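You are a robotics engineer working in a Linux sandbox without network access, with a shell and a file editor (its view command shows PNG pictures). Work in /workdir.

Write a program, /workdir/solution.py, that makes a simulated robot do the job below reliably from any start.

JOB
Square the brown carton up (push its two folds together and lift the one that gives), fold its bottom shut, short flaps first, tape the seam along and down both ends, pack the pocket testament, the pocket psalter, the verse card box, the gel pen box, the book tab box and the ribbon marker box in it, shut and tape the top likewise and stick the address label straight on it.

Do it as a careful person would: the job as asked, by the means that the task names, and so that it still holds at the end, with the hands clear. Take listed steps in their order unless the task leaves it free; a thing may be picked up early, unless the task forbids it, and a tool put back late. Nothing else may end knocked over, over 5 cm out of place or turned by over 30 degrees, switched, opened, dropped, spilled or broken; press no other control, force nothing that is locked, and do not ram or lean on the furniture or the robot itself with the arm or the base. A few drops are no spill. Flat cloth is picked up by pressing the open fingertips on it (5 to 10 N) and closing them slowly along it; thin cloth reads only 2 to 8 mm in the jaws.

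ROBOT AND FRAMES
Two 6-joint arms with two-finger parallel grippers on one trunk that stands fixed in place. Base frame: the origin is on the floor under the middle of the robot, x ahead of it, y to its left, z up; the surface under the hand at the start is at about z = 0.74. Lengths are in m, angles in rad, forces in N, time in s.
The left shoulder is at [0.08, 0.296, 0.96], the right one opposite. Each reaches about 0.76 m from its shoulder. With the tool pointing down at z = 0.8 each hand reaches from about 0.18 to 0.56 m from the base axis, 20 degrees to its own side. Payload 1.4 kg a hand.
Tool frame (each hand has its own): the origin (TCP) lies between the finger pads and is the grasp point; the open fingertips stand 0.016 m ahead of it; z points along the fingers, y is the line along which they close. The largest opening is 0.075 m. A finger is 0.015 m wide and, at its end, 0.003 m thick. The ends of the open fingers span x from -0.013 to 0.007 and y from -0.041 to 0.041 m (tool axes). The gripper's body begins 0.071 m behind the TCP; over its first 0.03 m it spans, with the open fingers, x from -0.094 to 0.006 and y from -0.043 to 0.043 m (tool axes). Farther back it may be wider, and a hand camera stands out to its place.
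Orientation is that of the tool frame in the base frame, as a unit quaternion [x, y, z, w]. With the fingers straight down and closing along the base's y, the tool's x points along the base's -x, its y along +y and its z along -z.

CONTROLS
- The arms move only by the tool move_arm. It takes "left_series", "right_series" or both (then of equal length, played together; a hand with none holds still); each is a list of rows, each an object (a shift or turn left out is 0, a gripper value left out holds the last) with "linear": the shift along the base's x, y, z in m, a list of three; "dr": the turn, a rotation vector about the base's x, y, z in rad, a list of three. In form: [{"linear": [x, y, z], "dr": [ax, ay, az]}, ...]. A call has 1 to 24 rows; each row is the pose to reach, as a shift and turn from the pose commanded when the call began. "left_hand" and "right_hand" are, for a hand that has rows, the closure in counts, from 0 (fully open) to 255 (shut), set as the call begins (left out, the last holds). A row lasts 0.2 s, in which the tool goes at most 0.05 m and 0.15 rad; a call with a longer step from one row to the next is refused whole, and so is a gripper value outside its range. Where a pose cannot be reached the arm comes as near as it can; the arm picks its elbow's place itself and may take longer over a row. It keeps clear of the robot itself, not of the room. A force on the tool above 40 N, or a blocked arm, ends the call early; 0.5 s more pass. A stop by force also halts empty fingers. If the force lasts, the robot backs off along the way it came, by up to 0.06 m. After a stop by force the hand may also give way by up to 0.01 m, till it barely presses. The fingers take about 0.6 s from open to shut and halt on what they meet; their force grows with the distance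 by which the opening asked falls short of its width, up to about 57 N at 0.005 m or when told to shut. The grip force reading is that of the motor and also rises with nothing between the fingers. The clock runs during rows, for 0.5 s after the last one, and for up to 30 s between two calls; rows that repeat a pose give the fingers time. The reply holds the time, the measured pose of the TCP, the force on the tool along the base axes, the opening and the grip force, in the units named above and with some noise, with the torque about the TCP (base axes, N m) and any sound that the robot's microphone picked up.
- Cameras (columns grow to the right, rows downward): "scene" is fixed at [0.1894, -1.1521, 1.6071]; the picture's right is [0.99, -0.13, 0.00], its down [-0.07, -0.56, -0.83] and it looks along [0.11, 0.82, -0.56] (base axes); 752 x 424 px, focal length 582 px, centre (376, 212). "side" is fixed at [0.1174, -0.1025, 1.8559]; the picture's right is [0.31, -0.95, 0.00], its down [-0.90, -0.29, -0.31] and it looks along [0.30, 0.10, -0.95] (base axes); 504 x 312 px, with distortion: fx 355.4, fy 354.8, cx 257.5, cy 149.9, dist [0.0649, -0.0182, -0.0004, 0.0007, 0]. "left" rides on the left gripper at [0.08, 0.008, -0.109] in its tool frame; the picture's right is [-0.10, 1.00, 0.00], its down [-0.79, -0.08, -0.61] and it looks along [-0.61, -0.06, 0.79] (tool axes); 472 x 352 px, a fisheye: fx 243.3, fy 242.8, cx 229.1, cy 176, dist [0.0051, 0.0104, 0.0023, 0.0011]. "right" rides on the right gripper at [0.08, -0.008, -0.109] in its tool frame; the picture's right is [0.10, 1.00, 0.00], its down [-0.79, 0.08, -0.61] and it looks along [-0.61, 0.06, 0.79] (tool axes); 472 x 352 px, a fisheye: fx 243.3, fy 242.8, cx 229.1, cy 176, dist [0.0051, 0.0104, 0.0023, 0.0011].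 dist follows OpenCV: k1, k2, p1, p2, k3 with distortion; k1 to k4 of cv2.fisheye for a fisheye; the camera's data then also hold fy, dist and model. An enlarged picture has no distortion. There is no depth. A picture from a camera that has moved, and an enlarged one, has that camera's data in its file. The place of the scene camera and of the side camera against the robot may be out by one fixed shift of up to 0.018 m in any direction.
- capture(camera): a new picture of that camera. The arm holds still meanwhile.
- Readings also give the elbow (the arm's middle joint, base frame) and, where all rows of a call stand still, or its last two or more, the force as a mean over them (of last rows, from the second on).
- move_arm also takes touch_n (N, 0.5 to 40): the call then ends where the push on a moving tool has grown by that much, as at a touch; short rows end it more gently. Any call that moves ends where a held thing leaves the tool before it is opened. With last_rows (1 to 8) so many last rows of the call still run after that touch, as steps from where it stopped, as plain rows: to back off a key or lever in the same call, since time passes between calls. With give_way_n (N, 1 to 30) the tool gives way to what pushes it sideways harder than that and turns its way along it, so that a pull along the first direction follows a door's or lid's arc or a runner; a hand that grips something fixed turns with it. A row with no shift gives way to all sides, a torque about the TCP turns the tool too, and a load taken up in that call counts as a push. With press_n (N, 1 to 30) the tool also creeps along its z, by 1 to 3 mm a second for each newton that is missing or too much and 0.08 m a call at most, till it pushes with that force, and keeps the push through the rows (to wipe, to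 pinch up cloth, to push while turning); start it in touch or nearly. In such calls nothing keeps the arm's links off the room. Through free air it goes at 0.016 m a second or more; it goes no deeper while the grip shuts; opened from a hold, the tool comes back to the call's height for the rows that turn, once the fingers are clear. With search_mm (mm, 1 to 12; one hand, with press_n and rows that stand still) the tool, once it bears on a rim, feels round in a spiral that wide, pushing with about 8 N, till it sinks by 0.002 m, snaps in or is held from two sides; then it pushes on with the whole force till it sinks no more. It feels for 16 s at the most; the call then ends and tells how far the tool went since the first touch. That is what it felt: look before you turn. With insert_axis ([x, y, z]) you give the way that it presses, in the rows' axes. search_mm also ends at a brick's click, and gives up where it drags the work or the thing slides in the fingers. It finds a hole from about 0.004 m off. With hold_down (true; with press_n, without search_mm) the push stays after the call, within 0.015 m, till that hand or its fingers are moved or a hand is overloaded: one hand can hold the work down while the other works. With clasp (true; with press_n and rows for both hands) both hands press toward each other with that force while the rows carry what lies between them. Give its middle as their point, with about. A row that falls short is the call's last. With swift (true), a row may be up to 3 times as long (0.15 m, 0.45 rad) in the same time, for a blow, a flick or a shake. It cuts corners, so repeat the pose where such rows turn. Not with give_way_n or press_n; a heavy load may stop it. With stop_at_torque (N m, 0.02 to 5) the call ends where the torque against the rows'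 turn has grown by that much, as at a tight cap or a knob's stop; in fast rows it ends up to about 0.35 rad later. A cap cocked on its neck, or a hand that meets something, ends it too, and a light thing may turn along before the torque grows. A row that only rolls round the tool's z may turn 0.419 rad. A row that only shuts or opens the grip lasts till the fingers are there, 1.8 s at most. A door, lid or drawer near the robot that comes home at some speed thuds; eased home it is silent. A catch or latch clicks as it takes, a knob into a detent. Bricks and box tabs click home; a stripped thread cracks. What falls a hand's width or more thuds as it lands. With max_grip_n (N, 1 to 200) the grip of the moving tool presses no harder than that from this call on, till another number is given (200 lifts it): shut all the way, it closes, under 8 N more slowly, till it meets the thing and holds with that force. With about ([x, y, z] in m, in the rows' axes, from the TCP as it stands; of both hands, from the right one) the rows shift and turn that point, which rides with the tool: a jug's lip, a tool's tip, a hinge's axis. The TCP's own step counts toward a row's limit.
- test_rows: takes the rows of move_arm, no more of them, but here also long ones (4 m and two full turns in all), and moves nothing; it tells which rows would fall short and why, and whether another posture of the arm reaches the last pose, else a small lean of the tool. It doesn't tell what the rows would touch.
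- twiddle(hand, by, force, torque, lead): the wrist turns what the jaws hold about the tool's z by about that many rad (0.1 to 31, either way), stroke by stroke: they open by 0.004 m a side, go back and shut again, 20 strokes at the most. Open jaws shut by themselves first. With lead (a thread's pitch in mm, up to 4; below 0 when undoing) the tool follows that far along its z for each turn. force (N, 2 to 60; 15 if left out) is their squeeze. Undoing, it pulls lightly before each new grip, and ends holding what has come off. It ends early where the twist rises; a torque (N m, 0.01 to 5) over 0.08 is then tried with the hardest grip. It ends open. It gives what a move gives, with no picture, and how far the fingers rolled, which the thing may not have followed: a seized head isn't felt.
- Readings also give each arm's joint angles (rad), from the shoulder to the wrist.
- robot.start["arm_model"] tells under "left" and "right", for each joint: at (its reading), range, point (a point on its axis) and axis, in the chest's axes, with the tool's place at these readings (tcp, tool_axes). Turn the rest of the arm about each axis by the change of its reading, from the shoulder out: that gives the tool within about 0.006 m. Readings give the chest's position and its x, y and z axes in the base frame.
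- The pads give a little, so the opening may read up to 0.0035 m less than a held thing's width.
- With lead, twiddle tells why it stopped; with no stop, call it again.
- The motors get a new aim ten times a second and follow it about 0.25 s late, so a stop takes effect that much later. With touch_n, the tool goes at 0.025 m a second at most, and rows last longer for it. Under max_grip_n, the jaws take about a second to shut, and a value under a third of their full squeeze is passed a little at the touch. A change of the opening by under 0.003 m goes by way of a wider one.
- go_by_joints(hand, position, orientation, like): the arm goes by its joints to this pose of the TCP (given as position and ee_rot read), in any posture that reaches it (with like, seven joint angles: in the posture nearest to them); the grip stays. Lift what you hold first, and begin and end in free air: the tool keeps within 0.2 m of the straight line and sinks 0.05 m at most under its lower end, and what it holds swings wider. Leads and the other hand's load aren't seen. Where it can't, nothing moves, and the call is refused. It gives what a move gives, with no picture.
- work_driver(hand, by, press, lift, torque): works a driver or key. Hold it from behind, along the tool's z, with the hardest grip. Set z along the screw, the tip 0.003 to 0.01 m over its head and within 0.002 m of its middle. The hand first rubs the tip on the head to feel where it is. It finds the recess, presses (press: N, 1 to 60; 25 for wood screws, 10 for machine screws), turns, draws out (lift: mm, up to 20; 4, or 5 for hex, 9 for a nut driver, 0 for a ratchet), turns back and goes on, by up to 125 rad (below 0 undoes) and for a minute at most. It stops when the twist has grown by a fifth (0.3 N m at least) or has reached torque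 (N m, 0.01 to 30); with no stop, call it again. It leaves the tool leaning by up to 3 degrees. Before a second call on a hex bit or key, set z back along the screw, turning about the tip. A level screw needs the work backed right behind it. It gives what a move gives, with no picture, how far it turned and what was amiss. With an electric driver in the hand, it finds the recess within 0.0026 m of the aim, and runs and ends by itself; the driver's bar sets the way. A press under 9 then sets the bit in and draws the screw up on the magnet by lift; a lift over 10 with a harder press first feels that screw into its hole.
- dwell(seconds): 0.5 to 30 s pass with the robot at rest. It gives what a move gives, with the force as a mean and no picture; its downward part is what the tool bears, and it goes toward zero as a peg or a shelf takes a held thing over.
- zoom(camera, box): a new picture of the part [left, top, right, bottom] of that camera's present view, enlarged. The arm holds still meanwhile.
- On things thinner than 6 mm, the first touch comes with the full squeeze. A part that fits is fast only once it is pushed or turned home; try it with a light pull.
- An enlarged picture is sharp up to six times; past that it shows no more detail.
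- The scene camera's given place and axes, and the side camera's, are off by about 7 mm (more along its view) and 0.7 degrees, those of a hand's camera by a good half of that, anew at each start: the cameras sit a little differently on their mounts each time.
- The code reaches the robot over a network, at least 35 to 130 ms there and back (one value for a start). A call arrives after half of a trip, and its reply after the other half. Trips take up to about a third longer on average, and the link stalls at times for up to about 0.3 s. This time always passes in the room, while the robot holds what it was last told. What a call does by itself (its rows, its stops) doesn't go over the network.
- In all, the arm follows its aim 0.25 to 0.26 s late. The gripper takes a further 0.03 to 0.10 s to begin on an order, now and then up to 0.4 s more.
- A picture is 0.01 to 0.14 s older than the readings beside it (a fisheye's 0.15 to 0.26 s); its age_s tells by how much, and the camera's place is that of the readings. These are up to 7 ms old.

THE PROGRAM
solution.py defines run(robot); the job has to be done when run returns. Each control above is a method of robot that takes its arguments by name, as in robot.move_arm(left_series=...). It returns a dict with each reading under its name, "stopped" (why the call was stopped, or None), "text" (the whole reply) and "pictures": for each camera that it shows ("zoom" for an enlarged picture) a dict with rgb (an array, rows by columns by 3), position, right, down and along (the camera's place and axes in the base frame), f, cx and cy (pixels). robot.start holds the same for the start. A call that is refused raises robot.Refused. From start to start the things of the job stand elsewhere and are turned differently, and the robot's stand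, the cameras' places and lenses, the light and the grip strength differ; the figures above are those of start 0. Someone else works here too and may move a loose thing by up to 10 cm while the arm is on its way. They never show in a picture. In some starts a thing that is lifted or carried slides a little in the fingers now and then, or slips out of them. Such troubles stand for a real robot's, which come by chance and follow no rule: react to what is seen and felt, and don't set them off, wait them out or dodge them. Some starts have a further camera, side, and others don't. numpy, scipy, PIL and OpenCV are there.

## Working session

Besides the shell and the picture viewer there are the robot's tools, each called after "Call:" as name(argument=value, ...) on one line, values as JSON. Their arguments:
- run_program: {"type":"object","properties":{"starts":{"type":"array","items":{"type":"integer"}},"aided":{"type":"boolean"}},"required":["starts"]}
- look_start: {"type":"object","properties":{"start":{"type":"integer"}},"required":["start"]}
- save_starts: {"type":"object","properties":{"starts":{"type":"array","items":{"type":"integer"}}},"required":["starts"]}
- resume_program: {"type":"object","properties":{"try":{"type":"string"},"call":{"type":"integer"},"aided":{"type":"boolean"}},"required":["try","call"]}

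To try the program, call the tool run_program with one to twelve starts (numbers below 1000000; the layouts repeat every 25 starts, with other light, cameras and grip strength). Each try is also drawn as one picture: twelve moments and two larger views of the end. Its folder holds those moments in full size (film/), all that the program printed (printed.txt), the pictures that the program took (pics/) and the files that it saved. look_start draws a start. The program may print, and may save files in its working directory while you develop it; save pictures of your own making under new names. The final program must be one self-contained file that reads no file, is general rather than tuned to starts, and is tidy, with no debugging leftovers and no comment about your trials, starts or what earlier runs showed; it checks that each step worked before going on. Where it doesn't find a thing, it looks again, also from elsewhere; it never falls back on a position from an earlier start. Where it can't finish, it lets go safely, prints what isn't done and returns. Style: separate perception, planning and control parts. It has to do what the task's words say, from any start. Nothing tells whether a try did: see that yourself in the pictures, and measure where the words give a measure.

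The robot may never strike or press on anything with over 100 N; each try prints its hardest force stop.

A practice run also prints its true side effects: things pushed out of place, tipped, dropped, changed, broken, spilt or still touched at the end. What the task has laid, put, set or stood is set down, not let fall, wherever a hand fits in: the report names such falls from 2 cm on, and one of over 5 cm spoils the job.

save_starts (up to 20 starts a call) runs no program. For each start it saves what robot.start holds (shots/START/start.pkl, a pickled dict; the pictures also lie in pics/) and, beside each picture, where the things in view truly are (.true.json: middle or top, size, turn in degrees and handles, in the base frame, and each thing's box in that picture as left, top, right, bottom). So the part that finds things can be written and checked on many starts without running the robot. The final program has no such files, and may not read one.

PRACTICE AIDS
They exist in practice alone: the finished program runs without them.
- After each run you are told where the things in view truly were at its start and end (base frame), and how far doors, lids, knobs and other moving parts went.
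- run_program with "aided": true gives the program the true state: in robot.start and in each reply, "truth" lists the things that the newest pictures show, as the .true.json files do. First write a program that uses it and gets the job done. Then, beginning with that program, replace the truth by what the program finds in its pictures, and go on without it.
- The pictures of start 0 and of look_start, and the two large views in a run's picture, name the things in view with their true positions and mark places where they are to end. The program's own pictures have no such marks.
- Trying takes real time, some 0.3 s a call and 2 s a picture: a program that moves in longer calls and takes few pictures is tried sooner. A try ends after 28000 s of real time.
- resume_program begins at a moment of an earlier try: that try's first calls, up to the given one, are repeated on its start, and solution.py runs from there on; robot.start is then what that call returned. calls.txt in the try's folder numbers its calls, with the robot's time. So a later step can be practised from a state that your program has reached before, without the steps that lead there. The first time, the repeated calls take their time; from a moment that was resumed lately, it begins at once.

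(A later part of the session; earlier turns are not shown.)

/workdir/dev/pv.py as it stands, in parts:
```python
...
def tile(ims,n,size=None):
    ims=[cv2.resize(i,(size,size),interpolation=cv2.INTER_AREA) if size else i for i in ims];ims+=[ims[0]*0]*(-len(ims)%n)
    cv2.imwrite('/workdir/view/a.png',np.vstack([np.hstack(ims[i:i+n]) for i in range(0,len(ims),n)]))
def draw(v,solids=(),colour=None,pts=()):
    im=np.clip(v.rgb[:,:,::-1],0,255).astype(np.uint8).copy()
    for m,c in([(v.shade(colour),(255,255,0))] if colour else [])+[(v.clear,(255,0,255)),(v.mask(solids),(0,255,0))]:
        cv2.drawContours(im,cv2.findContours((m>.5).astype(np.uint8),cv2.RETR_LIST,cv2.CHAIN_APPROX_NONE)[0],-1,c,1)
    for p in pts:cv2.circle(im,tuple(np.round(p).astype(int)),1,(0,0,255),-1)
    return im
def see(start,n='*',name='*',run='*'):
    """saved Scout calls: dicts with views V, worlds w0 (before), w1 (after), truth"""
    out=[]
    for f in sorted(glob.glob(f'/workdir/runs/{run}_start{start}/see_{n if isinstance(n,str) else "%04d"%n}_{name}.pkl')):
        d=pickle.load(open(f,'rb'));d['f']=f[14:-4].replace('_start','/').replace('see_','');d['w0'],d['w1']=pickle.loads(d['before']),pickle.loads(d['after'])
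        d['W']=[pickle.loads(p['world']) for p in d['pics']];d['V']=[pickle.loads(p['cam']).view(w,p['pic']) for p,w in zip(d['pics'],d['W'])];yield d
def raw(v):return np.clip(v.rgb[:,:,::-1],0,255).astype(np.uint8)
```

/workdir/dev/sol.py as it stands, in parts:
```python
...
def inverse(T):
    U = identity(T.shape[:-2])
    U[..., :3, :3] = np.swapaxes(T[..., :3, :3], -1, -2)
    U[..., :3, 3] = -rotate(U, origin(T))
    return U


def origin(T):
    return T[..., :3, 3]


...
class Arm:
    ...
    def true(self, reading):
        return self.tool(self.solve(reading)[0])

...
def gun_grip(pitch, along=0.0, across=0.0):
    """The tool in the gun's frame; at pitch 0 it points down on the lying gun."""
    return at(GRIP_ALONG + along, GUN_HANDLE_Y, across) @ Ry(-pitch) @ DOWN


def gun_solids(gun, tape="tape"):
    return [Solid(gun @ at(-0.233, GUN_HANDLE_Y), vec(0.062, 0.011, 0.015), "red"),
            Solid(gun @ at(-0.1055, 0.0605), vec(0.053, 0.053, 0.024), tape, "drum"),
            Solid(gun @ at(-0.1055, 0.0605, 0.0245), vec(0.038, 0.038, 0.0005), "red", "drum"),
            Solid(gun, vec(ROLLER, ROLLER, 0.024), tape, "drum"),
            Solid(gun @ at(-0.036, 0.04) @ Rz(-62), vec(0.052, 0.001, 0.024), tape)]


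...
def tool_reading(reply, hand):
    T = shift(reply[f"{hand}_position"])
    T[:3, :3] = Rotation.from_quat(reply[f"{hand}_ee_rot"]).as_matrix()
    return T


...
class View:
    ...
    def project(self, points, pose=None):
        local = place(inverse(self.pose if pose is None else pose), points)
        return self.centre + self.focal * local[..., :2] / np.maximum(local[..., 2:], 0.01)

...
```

```bash
cd /workdir; W=150 tools/log 'carry\.|^     ' 203 | sed 's/gun.*//'; tools/v 5 330 'v0*' 203
```

```text
 #130 290s carry.near l:e[-2 0 -1] F[1 1 5] r:e[0 0 0] F[0 -2 3] | carton[0.323,-0.099,0.742] y-88.0 t0
 #131 292s carry.clasp l:e[11 10 -7] F[-2 17 -2] r:e[11 -9 -5] F[-2 -14 5] | carton[0.33,-0.095,0.742] y-88.0 t0
 . l:e[11 13 -16] F[-2 10 -7] r:e[10 -7 -6] F[1 -8 -5] carton[0.329,-0.094,0.757] y-91.0 t6 lw=86
 . l:e[9 13 -18] F[1 12 -2] r:e[9 -7 -5] F[3 -13 -2] carton[0.324,-0.091,0.778] y-90.0 t14 lw=85
 . l:e[2 11 -19] F[-3 10 -5] r:e[9 -7 -5] F[2 -9 -3] carton[0.322,-0.084,0.789] y-85.0 t18 lw=78
 . l:e[-2 10 -15] F[-3 9 0] r:e[10 -8 -5] F[-2 -9 2] carton[0.313,-0.08,0.808] y-82.0 t27 lw=77
 . l:e[-2 5 -6] F[-2 1 -2] r:e[2 -3 -5] F[-2 -1 0] carton[0.349,-0.058,0.809] y-76.0 t25 lw=63
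 . l:e[-1 2 -2] F[-7 1 -1] r:e[0 -1 -1] F[-4 0 -1] carton[0.35,-0.048,0.82] y-72.0 t29 lw=59
 . l:e[-1 -1 3] F[-6 0 1] r:e[0 -1 -1] F[3 -4 -1] carton[0.352,-0.038,0.817] y-74.0 t30 lw=56
 . l:e[-1 -1 4] F[-1 0 1] r:e[-1 -2 -2] F[-7 0 0] carton[0.362,-0.019,0.802] y-77.0 t24 lw=50
 . l:e[1 -1 3] F[-7 0 2] r:e[0 -1 -2] F[-7 2 0] carton[0.39,-0.015,0.776] y-87.0 t17 lw=49
 #150 304s carry.turn l:e[0 -1 3] F[-7 0 2] r:e[0 -1 -2] F[-7 2 0] | carton[0.388,-0.013,0.775] y-88.0 t17 lw=49
 #151 306s carry.land l:e[0 -1 6] F[0 0 2] r:e[0 -1 -1] F[1 -1 1] | carton[0.382,-0.01,0.772] y-92.0 t16 lw=45
 #152 308s carry.free l:e[0 -1 -1] F[0 0 -3] r:e[0 0 -2] F[0 0 -2] | carton[0.379,-0.013,0.742] y-93.0 t0 lw=68
```

View /workdir/view/a.png

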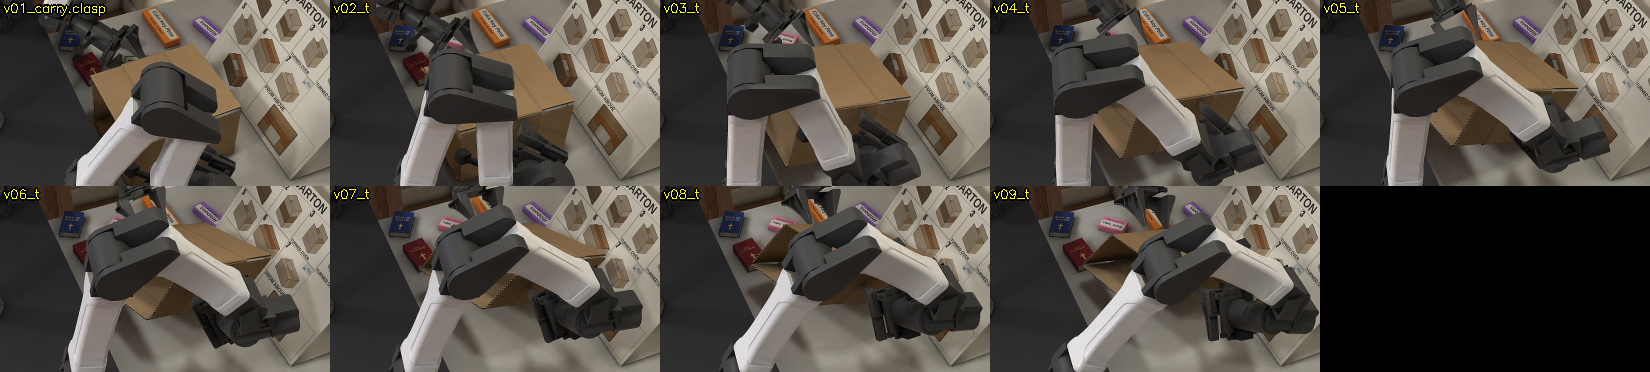

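```bash
cd /workdir; tools/ed <<'E'
sub('52','''    stagger = 0.012 * (carton.tumbles == 0)     # so that the clasp presses the open tube square, not flat\n''','')
sub('52','height - s * stagger','height')
sub('52','(0.03 - stagger, 0.005, 0.042 - stagger)','(0.025, 0.005, 0.04)')
sub('52','0.003 + 0.017 * abs(tumbles)','0.015 + 0.025 * tumbles')
sub('52','(cone + cone_gain * share - 90)','(np.minimum(cone + cone_gain * share, 48) - 90)')
sub('52','(35, 25, 50)','(35, 25, 46)',0)
E
W=150 tools/log 'tack|strip|hold|bare|carton .*t1' 204 | sed 's/l:e[^r]*r:/r:/; s/carton\[/[/' | head -42
```

```text
 *145 carton 378,-43,2 t1 w89 5/-3/-2/1 true 3,-2,-1 t1 w88 1/0/0/-0 q .83 .34 1s
 *167 carton 376,-40,2 t1 w88 54/45/59/83 true 2,-1,0 t1 w88 52/52/93/91 q .84 .59 .71 .83 .71 2s
 *187 hold 149 2 -10 true [1. 5. -7.] tilt 87/93 yaw 138/137.0 q .36 0s
 plan tack .64 2.3s hold_y=0.09 hold_lean=55 start_y=-0.0296 run_tilt=45 hover:arms[0]=0.64
 #192 460s tack.hold l:e[12 -26 30] F[0 0 20] ROLL[-8 30 100] t39 d[-2 -4 7] | [0.302,-0.045,0.866] y-89.0 t90 lb=93
 #194 466s tack.near r:e[-5 -5 -16] F[3 1 0] ROLL[-3 -31 60] t45 d[-5 -6 4] | [0.302,-0.045,0.866] y-89.0 t90 lb=93
 #196 476s tack.lay r:e[1 -7 -10] F[-2 5 -7] ROLL[-3 -140 8] t57 d[2 -6 4] RRR | [0.302,-0.045,0.866] y-89.0 t90 lb=93
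 #197 477s tack.hover l:e[1 0 0] F[7 0 2] ROLL[-3 -140 7] t57 d[2 -7 4] | [0.302,-0.045,0.866] y-89.0 t90 lb=93
 plan strip_end 1.18 .0s lean=55 depth=0.03 tilt=57 
 #200 487s strip_end.round r:e[1 -6 -7] F[-1 -3 -1] l:e[0 -1 1] F[-3 0 0] ROLL[-3 -137 -13] t57 d[2 -8 5] | [0.302,-0.045,0.866] y-89.0 t90 lb=9
 #201 490s strip_end.meet r:e[4 -7 -12] F[0 -5 -3] l:e[1 1 -1] F[-1 2 -2] ROLL[-45 -63 43] t71 d[3 -10 2] S | [0.303,-0.055,0.866] y-87.0 t90 lb
 #202 492s strip_end.down r:e[4 -5 -9] F[-2 -3 -2] l:e[0 1 -2] F[0 2 0] ROLL[-46 -60 8] t72 d[4 -11 3] | [0.303,-0.055,0.866] y-87.0 t90 lb=93
 #203 494s strip_end.cut r:e[-4 12 10] F[-1 -1 1] l:e[-1 0 1] F[4 0 -2] ROLL[-23 -34 1] t47 d[-3 -4 8] | [0.303,-0.056,0.866] y-87.0 t90 lb=93
 #204 496s strip_end.off r:e[-4 15 15] F[-1 4 3] l:e[-1 -1 0] F[2 0 0] ROLL[1 -99 0] t45 d[-4 -1 9] R | [0.303,-0.056,0.866] y-87.0 t90 lb=93
 #205 497s strip_end.up r:e[1 -7 -7] F[-1 2 -9] ROLL[1 -152 32] t45 d[0 -5 6] R | [0.303,-0.056,0.866] y-87.0 t90 lb=93
 *213 carton 376,-49,4 t1 w89 91/89/76/83 true 1,-2,0 t1 w88 90/90/93/91 q .88 .86 2s
 *222 hold 148 1 -4 true [4. 1. -10.] tilt 89/88 yaw 130/130.0 q .27 0s
 plan strip .17 4.0s hold_y=0.075 hold_yaw=-60 hold_lean=61.9 start_tilt=13 run_tilt=44.9 crest:arms[3]=0.17
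 #226 550s strip.hold l:e[44 -42 60] F[-2 1 23] ROLL[4 39 103] t20 d[-5 -1 10] | [0.306,-0.055,0.866] y-87.0 t90 lb=93
 #228 559s strip.near r:e[-8 -10 -12] F[0 1 -1] ROLL[-4 144 -42] t13 d[-3 -3 12] | [0.306,-0.055,0.866] y-87.0 t90 lb=93
 #229 563s strip.set r:e[-4 34 2] F[0 11 -2] ROLL[1 114 -47] t12 d[-3 4 14] R | [0.306,-0.056,0.866] y-87.0 t90 lb=93
 #230 565s strip.up r:e[-4 31 3] F[-4 -1 -8] ROLL[2 109 -7] t11 d[-3 3 14] R | [0.306,-0.056,0.866] y-87.0 t90 lb=93
 #232 571s strip.crest r:e[10 11 17] F[-1 -3 3] ROLL[-16 83 -2] t9 d[0 -3 15] | [0.306,-0.056,0.866] y-87.0 t90 lb=93
 #235 587s strip.lay r:e[3 -9 -11] F[0 4 -6] ROLL[-2 -142 8] t57 d[7 -5 5] SRRRR | [0.307,-0.056,0.866] y-87.0 t90 ft=-3 lb=93
 #236 588s strip.hover l:e[-2 4 -2] F[-2 2 -2] ROLL[-1 -142 7] t57 d[6 -5 5] | [0.304,-0.056,0.866] y-87.0 t90 lb=93
 plan strip_end .58 4.8s lean=46.9 depth=0.0304 tilt=57 meet:l.joint[0]=0.58[-13 19 34 20 52 -115] down:l.joint[0]=0.58[-13 19 34 20 52 -115]
 #239 603s strip_end.round r:e[3 -7 -10] F[0 0 -1] l:e[-1 0 0] F[-2 0 1] ROLL[-2 -138 -16] t57 d[7 -7 6] | [0.304,-0.056,0.866] y-87.0 t90 lb=93
 #240 605s strip_end.meet r:e[5 -7 -12] F[-1 1 -5] l:e[-1 2 -3] F[-2 1 0] ROLL[-43 -62 47] t72 d[8 -10 2] S | [0.307,-0.07,0.866] y-86.0 t90 lb=
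 #241 607s strip_end.down r:e[4 -7 -10] F[-1 0 -2] l:e[-1 2 -3] F[-2 0 0] ROLL[-44 -62 10] t72 d[8 -10 3] | [0.307,-0.07,0.866] y-86.0 t90 lb=93
 #242 610s strip_end.cut r:e[-2 12 11] F[-1 -1 3] l:e[-1 0 0] F[-5 0 0] ROLL[-24 -32 1] t47 d[1 -3 8] | [0.307,-0.07,0.866] y-86.0 t90 lb=93
 #243 612s strip_end.off r:e[-7 17 13] F[-2 5 2] l:e[1 0 0] F[1 0 -1] ROLL[-6 -92 0] t46 d[1 -1 9] R | [0.307,-0.07,0.866] y-86.0 t90 lb=93
 #244 613s strip_end.up r:e[0 -5 -8] F[2 -3 1] ROLL[-2 -149 31] t45 d[4 -5 6] | [0.307,-0.07,0.866] y-86.0 t90 lb=93
 *252 carton 379,-61,5 t1 w88 90/89/82/82 true 0,-1,0 t1 w88 90/90/93/91 q .88 .87 1s
 *252 bare_parts {'seam'} q l=0.929 s=0.714 0s
 *262 hold 147 -1 -1 true [4. -1. -11.] tilt 89/89 yaw 132/133.0 q .26 0s
 plan strip .16 5.3s hold_y=0.075 hold_yaw=-60 hold_lean=62.1 start_tilt=13 run_tilt=51 crest:arms[3]=0.16
 #266 670s strip.hold l:e[44 -47 62] F[-1 3 21] ROLL[3 41 100] t20 d[-4 1 11] | [0.307,-0.07,0.866] y-86.0 t90 lb=93
 #268 680s strip.near r:e[-6 -10 -14] F[-3 -7 -10] ROLL[-1 144 -44] t13 d[-1 -4 13] | [0.306,-0.07,0.866] y-86.0 t90 lb=93
 #269 683s strip.set r:e[-4 32 1] F[1 11 0] ROLL[0 113 -48] t12 d[-1 4 15] R | [0.306,-0.07,0.866] y-86.0 t90 lb=93
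 #270 685s strip.up r:e[-3 30 2] F[-2 -1 -7] ROLL[3 108 -9] t11 d[-2 2 16] R | [0.306,-0.07,0.866] y-86.0 t90 lb=93
 #272 692s strip.crest r:e[9 10 17] F[-1 -4 3] ROLL[-18 80 -2] t8 d[2 -2 15] | [0.308,-0.07,0.866] y-86.0 t90 lb=93
 #275 708s strip.lay r:e[3 -8 -11] F[-1 5 -6] ROLL[-2 -141 8] t57 d[8 -7 6] SRRRRR | [0.311,-0.069,0.866] y-86.0 t90 ft=-4 lb=93
```

```bash
cd /workdir; ls -t bak* -d 2>/dev/null; ls -t bak | head -5; f=$(ls -t bak | sed -n 2p); (cat bak/$f/54* 2>/dev/null || tar xOf bak/$f --wildcards '*54_*') | grep -A16 'def run_out\|def down_right\|def finish' | head -24; W=110 tools/log '(tack|strip)\.(round|meet|down|cut|set|up|crest|lay)' 115 065 | sed 's/l:e[^r]*r:/r:/; s/|.*//' | head -22
```

```text
bak
22_2131_ctx_2130.tgz
22_1955_pre_job.tgz
22_1905_aided.tgz
 #199 478s tack.lay r:e[-2 -3 -14] F[-1 2 0] ROLL[-1 -134 -1] t55 d[-6 -1 3] RRRR 
 #200 480s tack.round r:e[-1 -2 -12] F[-2 -1 0] ROLL[0 -140 -20] t56 d[-4 -4 2] 
 #201 482s tack.meet r:e[13 -23 -11] F[2 -11 -1] ROLL[-5 -121 -16] t57 d[-2 -7 0] R 
 #202 484s tack.down r:e[13 -24 -12] F[-1 -5 -1] ROLL[-6 -121 -55] t57 d[-2 -6 0] R 
 #203 487s tack.cut r:e[1 -25 -32] F[-2 -7 -8] ROLL[6 -128 -55] t32 d[-4 -5 0] S 
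 #227 547s strip.set r:e[-4 29 -4] F[0 8 -5] ROLL[4 113 -50] t12 d[-9 7 6] R 
 #228 549s strip.up r:e[-4 28 -1] F[-1 -5 -10] ROLL[4 114 -11] t12 d[-9 5 7] R 
 #229 552s strip.crest r:e[6 10 11] F[4 10 6] ROLL[-7 114 -2] t11 d[-5 1 7] R 
 #232 567s strip.lay r:e[-1 -3 -14] F[1 -1 0] ROLL[-1 -134 0] t55 d[-2 -2 2] RRRRRR 
 #233 569s strip.round r:e[-1 -4 -13] F[0 0 -1] ROLL[0 -142 -20] t57 d[-1 -3 2] 
 #234 571s strip.meet r:e[10 -18 -10] F[4 -9 -2] ROLL[-13 -111 -10] t59 d[0 -6 1] R 
 #235 573s strip.down r:e[11 -18 -9] F[0 -5 0] ROLL[-13 -111 -46] t59 d[2 -6 2] 
 #236 576s strip.cut r:e[2 -19 -25] F[0 -7 -8] ROLL[9 -115 -44] t34 d[-1 -4 1] S 
 #537 1212s tack.lay r:e[0 -5 -11] F[0 2 -1] ROLL[2 -136 -1] t54 d[-4 -2 2] RR 
 #538 1213s tack.round r:e[1 -6 -9] F[-2 0 -1] ROLL[1 -142 -19] t56 d[-3 -3 2] S 
 #539 1216s tack.meet r:e[18 -24 -14] F[5 -13 -3] ROLL[-6 -121 -17] t57 d[-1 -6 0] R 
 #540 1218s tack.down r:e[18 -24 -13] F[-2 -10 0] ROLL[-5 -121 -54] t57 d[-1 -7 0] RSR 
 #541 1221s tack.cut r:e[3 -25 -23] F[-3 -7 -7] ROLL[11 -128 -54] t31 d[-4 -5 0] S 
 #565 1281s strip.set r:e[-5 29 -4] F[2 12 -1] ROLL[0 106 -53] t10 d[-7 7 6] R 
 #566 1283s strip.up r:e[-5 29 -1] F[-6 -4 -8] ROLL[1 107 -14] t10 d[-8 7 7] R 
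 #567 1286s strip.crest r:e[3 12 1] F[5 11 1] ROLL[-24 109 -12] t11 d[-7 4 5] 
 #570 1302s strip.lay r:e[0 -6 -11] F[-2 1 -1] ROLL[3 -136 1] t55 d[2 -1 2] RRRRRR 
```

```bash
cd /workdir; cat > /tmp/c.py <<'E'
from pv import *
ims=[]
for n in(187,222):
  d=next(see(204,n,'find_hold'));T=d['w1'].arms['right'].true(tool_reading(d['reply'],'right'))
  ims+=[draw(v,gun_solids(T@inverse(gun_grip(*d['w1'].hold)))) for v in d['V']]
for s in(204,218):
  L=[l for l in open(f'/workdir/runs/066_start{s}/log.txt') if 'bare_parts' in l];print(*L)
  for l in(L[0],L[-1]):
    d=next(see(s,int(l.split()[0][1:]),'find_carton'));v=d['V'][1];c=v.project([origin(d['w1'].carton.mouth)])[0].astype(int);ims+=[cv2.resize(raw(v)[max(0,c[1]-130):c[1]+130,max(0,c[0]-130):c[0]+130][::-1,::-1],(472,472))]
tile(ims,4,400)
E
tools/py /tmp/c.py
```

```text
  *252 bare_parts {'seam'} q l=0.929 s=0.714 0s
   *292 bare_parts {'seam'} q l=0.929 s=0.714 0s
   *328 bare_parts {'seam'} q l=0.929 s=0.714 0s

  *280 bare_parts {'seam'} q l=1 s=0.429 0s
   *321 bare_parts {'seam'} q l=1 s=0.429 0s
   *362 bare_parts {'seam'} q l=1 s=0.429 0s
```

View /workdir/view/a.png

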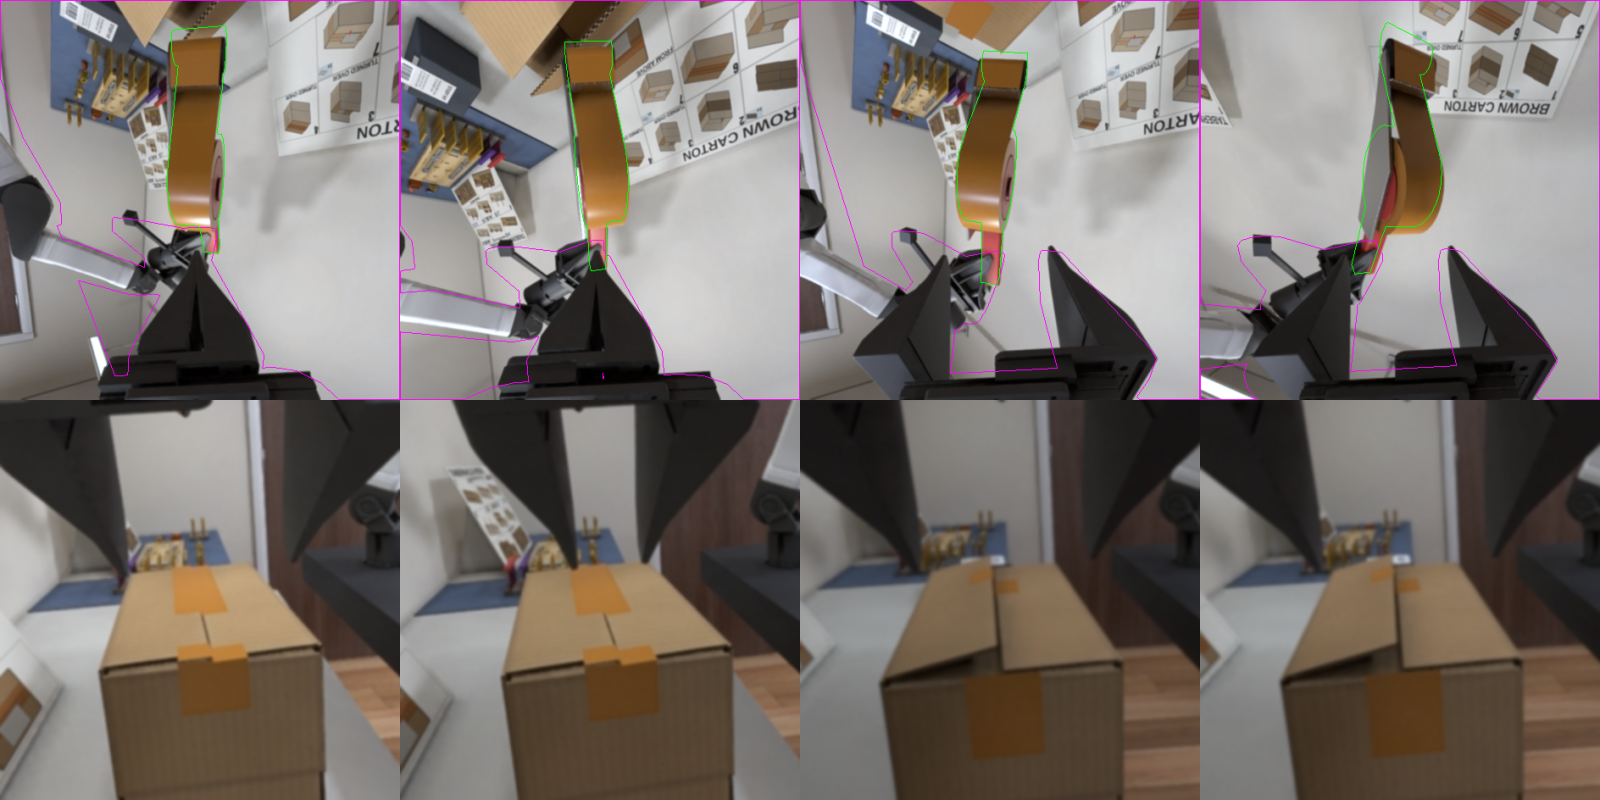

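```bash
cd /workdir; for s in 218 210 211; do echo $s; W=190 tools/log 'tack\.(hold|lay)|strip\.(set|crest|lay)|\* *[0-9]* find_hold|end.meet' $s | sed 's/l:e[^r]*r:/r:/; s/carton\[/[/; s/ t90//; s/ [0-9]*s / /' | head -8 | cut -c1-140; done
```

```text
218
 *215 hold 153 5 -15 true [4. 6. -2.] tilt 87/93 yaw 137/137.0 q .44 1s
 #220 tack.hold l:e[12 -26 27] F[-1 0 20] ROLL[1 20 104] t39 d[-5 -5 2] | [0.306,-0.046,0.866] y-89.0
 #224 tack.lay r:e[3 -7 -8] F[-2 4 -7] ROLL[1 -143 8] t57 d[-9 -1 1] RR | [0.306,-0.046,0.866] y-89.0
 #229 strip_end.meet r:e[20 -30 -11] F[0 -11 -2] l:e[1 7 -7] F[0 10 3] ROLL[-7 -119 -11] t57 d[-5 -7 -3] SR | [0.311,-0.053,0.866] y-87.0 bb
 *250 hold 153 4 -15 true [5. 3. -3.] tilt 90/89 yaw 131/130.0 q .43 0s
 #257 strip.set r:e[-3 32 1] F[-1 4 -7] ROLL[3 111 -46] t11 d[-10 8 4] R | [0.318,-0.05,0.866] y-88.0 bb=79 fb=87 ft=-6
 #260 strip.crest r:e[9 20 17] F[3 4 2] ROLL[-17 111 -3] t13 d[-7 6 6] | [0.317,-0.05,0.866] y-88.0 bb=78 ft=-5
 #263 strip.lay r:e[2 -6 -8] F[-2 4 -7] ROLL[2 -144 7] t56 d[-6 -2 1] S | [0.318,-0.052,0.866] y-88.0 bb=78 ft=-6
210
 *209 hold 155 3 -14 true [3. 4. -2.] tilt 85/94 yaw 142/142.0 q .49 0s
 #214 tack.hold l:e[12 -25 30] F[0 0 18] ROLL[-6 1 103] t24 d[-4 -3 2] | [0.295,-0.034,0.866] y-88.0
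 #218 tack.lay r:e[2 -6 -7] F[-1 6 -8] ROLL[2 -144 6] t56 d[-6 0 0] RRS | [0.295,-0.034,0.866] y-88.0
 #223 strip_end.meet r:e[20 -30 -10] F[1 -12 -2] l:e[1 6 -8] F[3 10 -1] ROLL[-5 -122 -15] t57 d[-4 -6 -3] | [0.301,-0.045,0.866] y-85.0 bb=7
 *244 hold 156 2 -15 true [4. 2. -3.] tilt 90/89 yaw 135/134.0 q .48 0s
 #251 strip.set r:e[-3 31 0] F[2 12 0] ROLL[5 111 -47] t11 d[-10 9 3] R | [0.306,-0.04,0.866] y-85.0 bb=79 ft=-3
 #254 strip.crest r:e[11 18 21] F[3 2 1] ROLL[-10 108 -1] t13 d[-4 5 6] | [0.305,-0.04,0.866] y-85.0 bb=79
 #257 strip.lay r:e[1 -4 -7] F[-1 5 -6] ROLL[-1 -139 10] t57 d[3 -1 2] | [0.293,-0.226,0.866] y-122.0 bb=78
211
 *233 hold 158 10 -18 true [7. 7. 3.] tilt 86/94 yaw 142/141.0 q .62 0s
 #238 tack.hold l:e[9 -26 31] F[-2 1 21] ROLL[2 32 109] t22 d[-8 -7 -3] | [0.33,-0.01,0.866] y-88.0
 #242 tack.lay r:e[-1 -3 -11] F[-2 3 -6] ROLL[-1 -143 5] t56 d[-9 1 -4] RR | [0.33,-0.01,0.866] y-88.0 lb=94
 #247 strip_end.meet r:e[17 -28 -8] F[2 -13 -3] l:e[2 6 -7] F[4 12 -1] ROLL[-5 -123 -16] t56 d[-6 -5 -6] R | [0.332,-0.018,0.866] y-88.0 bb=
 *268 hold 159 11 -18 true [6. 6. 3.] tilt 89/90 yaw 149/146.0 q .70 0s
 #273 tack.hold l:e[20 -30 34] F[-1 1 21] ROLL[1 -34 102] t14 d[-6 -6 -3] | [0.332,-0.014,0.866] y-87.0 bb=79 fb=87
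 #278 tack.lay r:e[0 -3 -11] F[-2 4 -6] ROLL[2 -143 4] t56 d[-7 0 -5] RRRR | [0.33,-0.015,0.866] y-87.0
 #283 strip_end.meet r:e[18 -28 -9] F[-2 -7 -4] l:e[2 7 -7] F[1 12 -1] ROLL[-4 -122 -17] t56 d[-4 -5 -6] R | [0.332,-0.022,0.866] y-87.0
```

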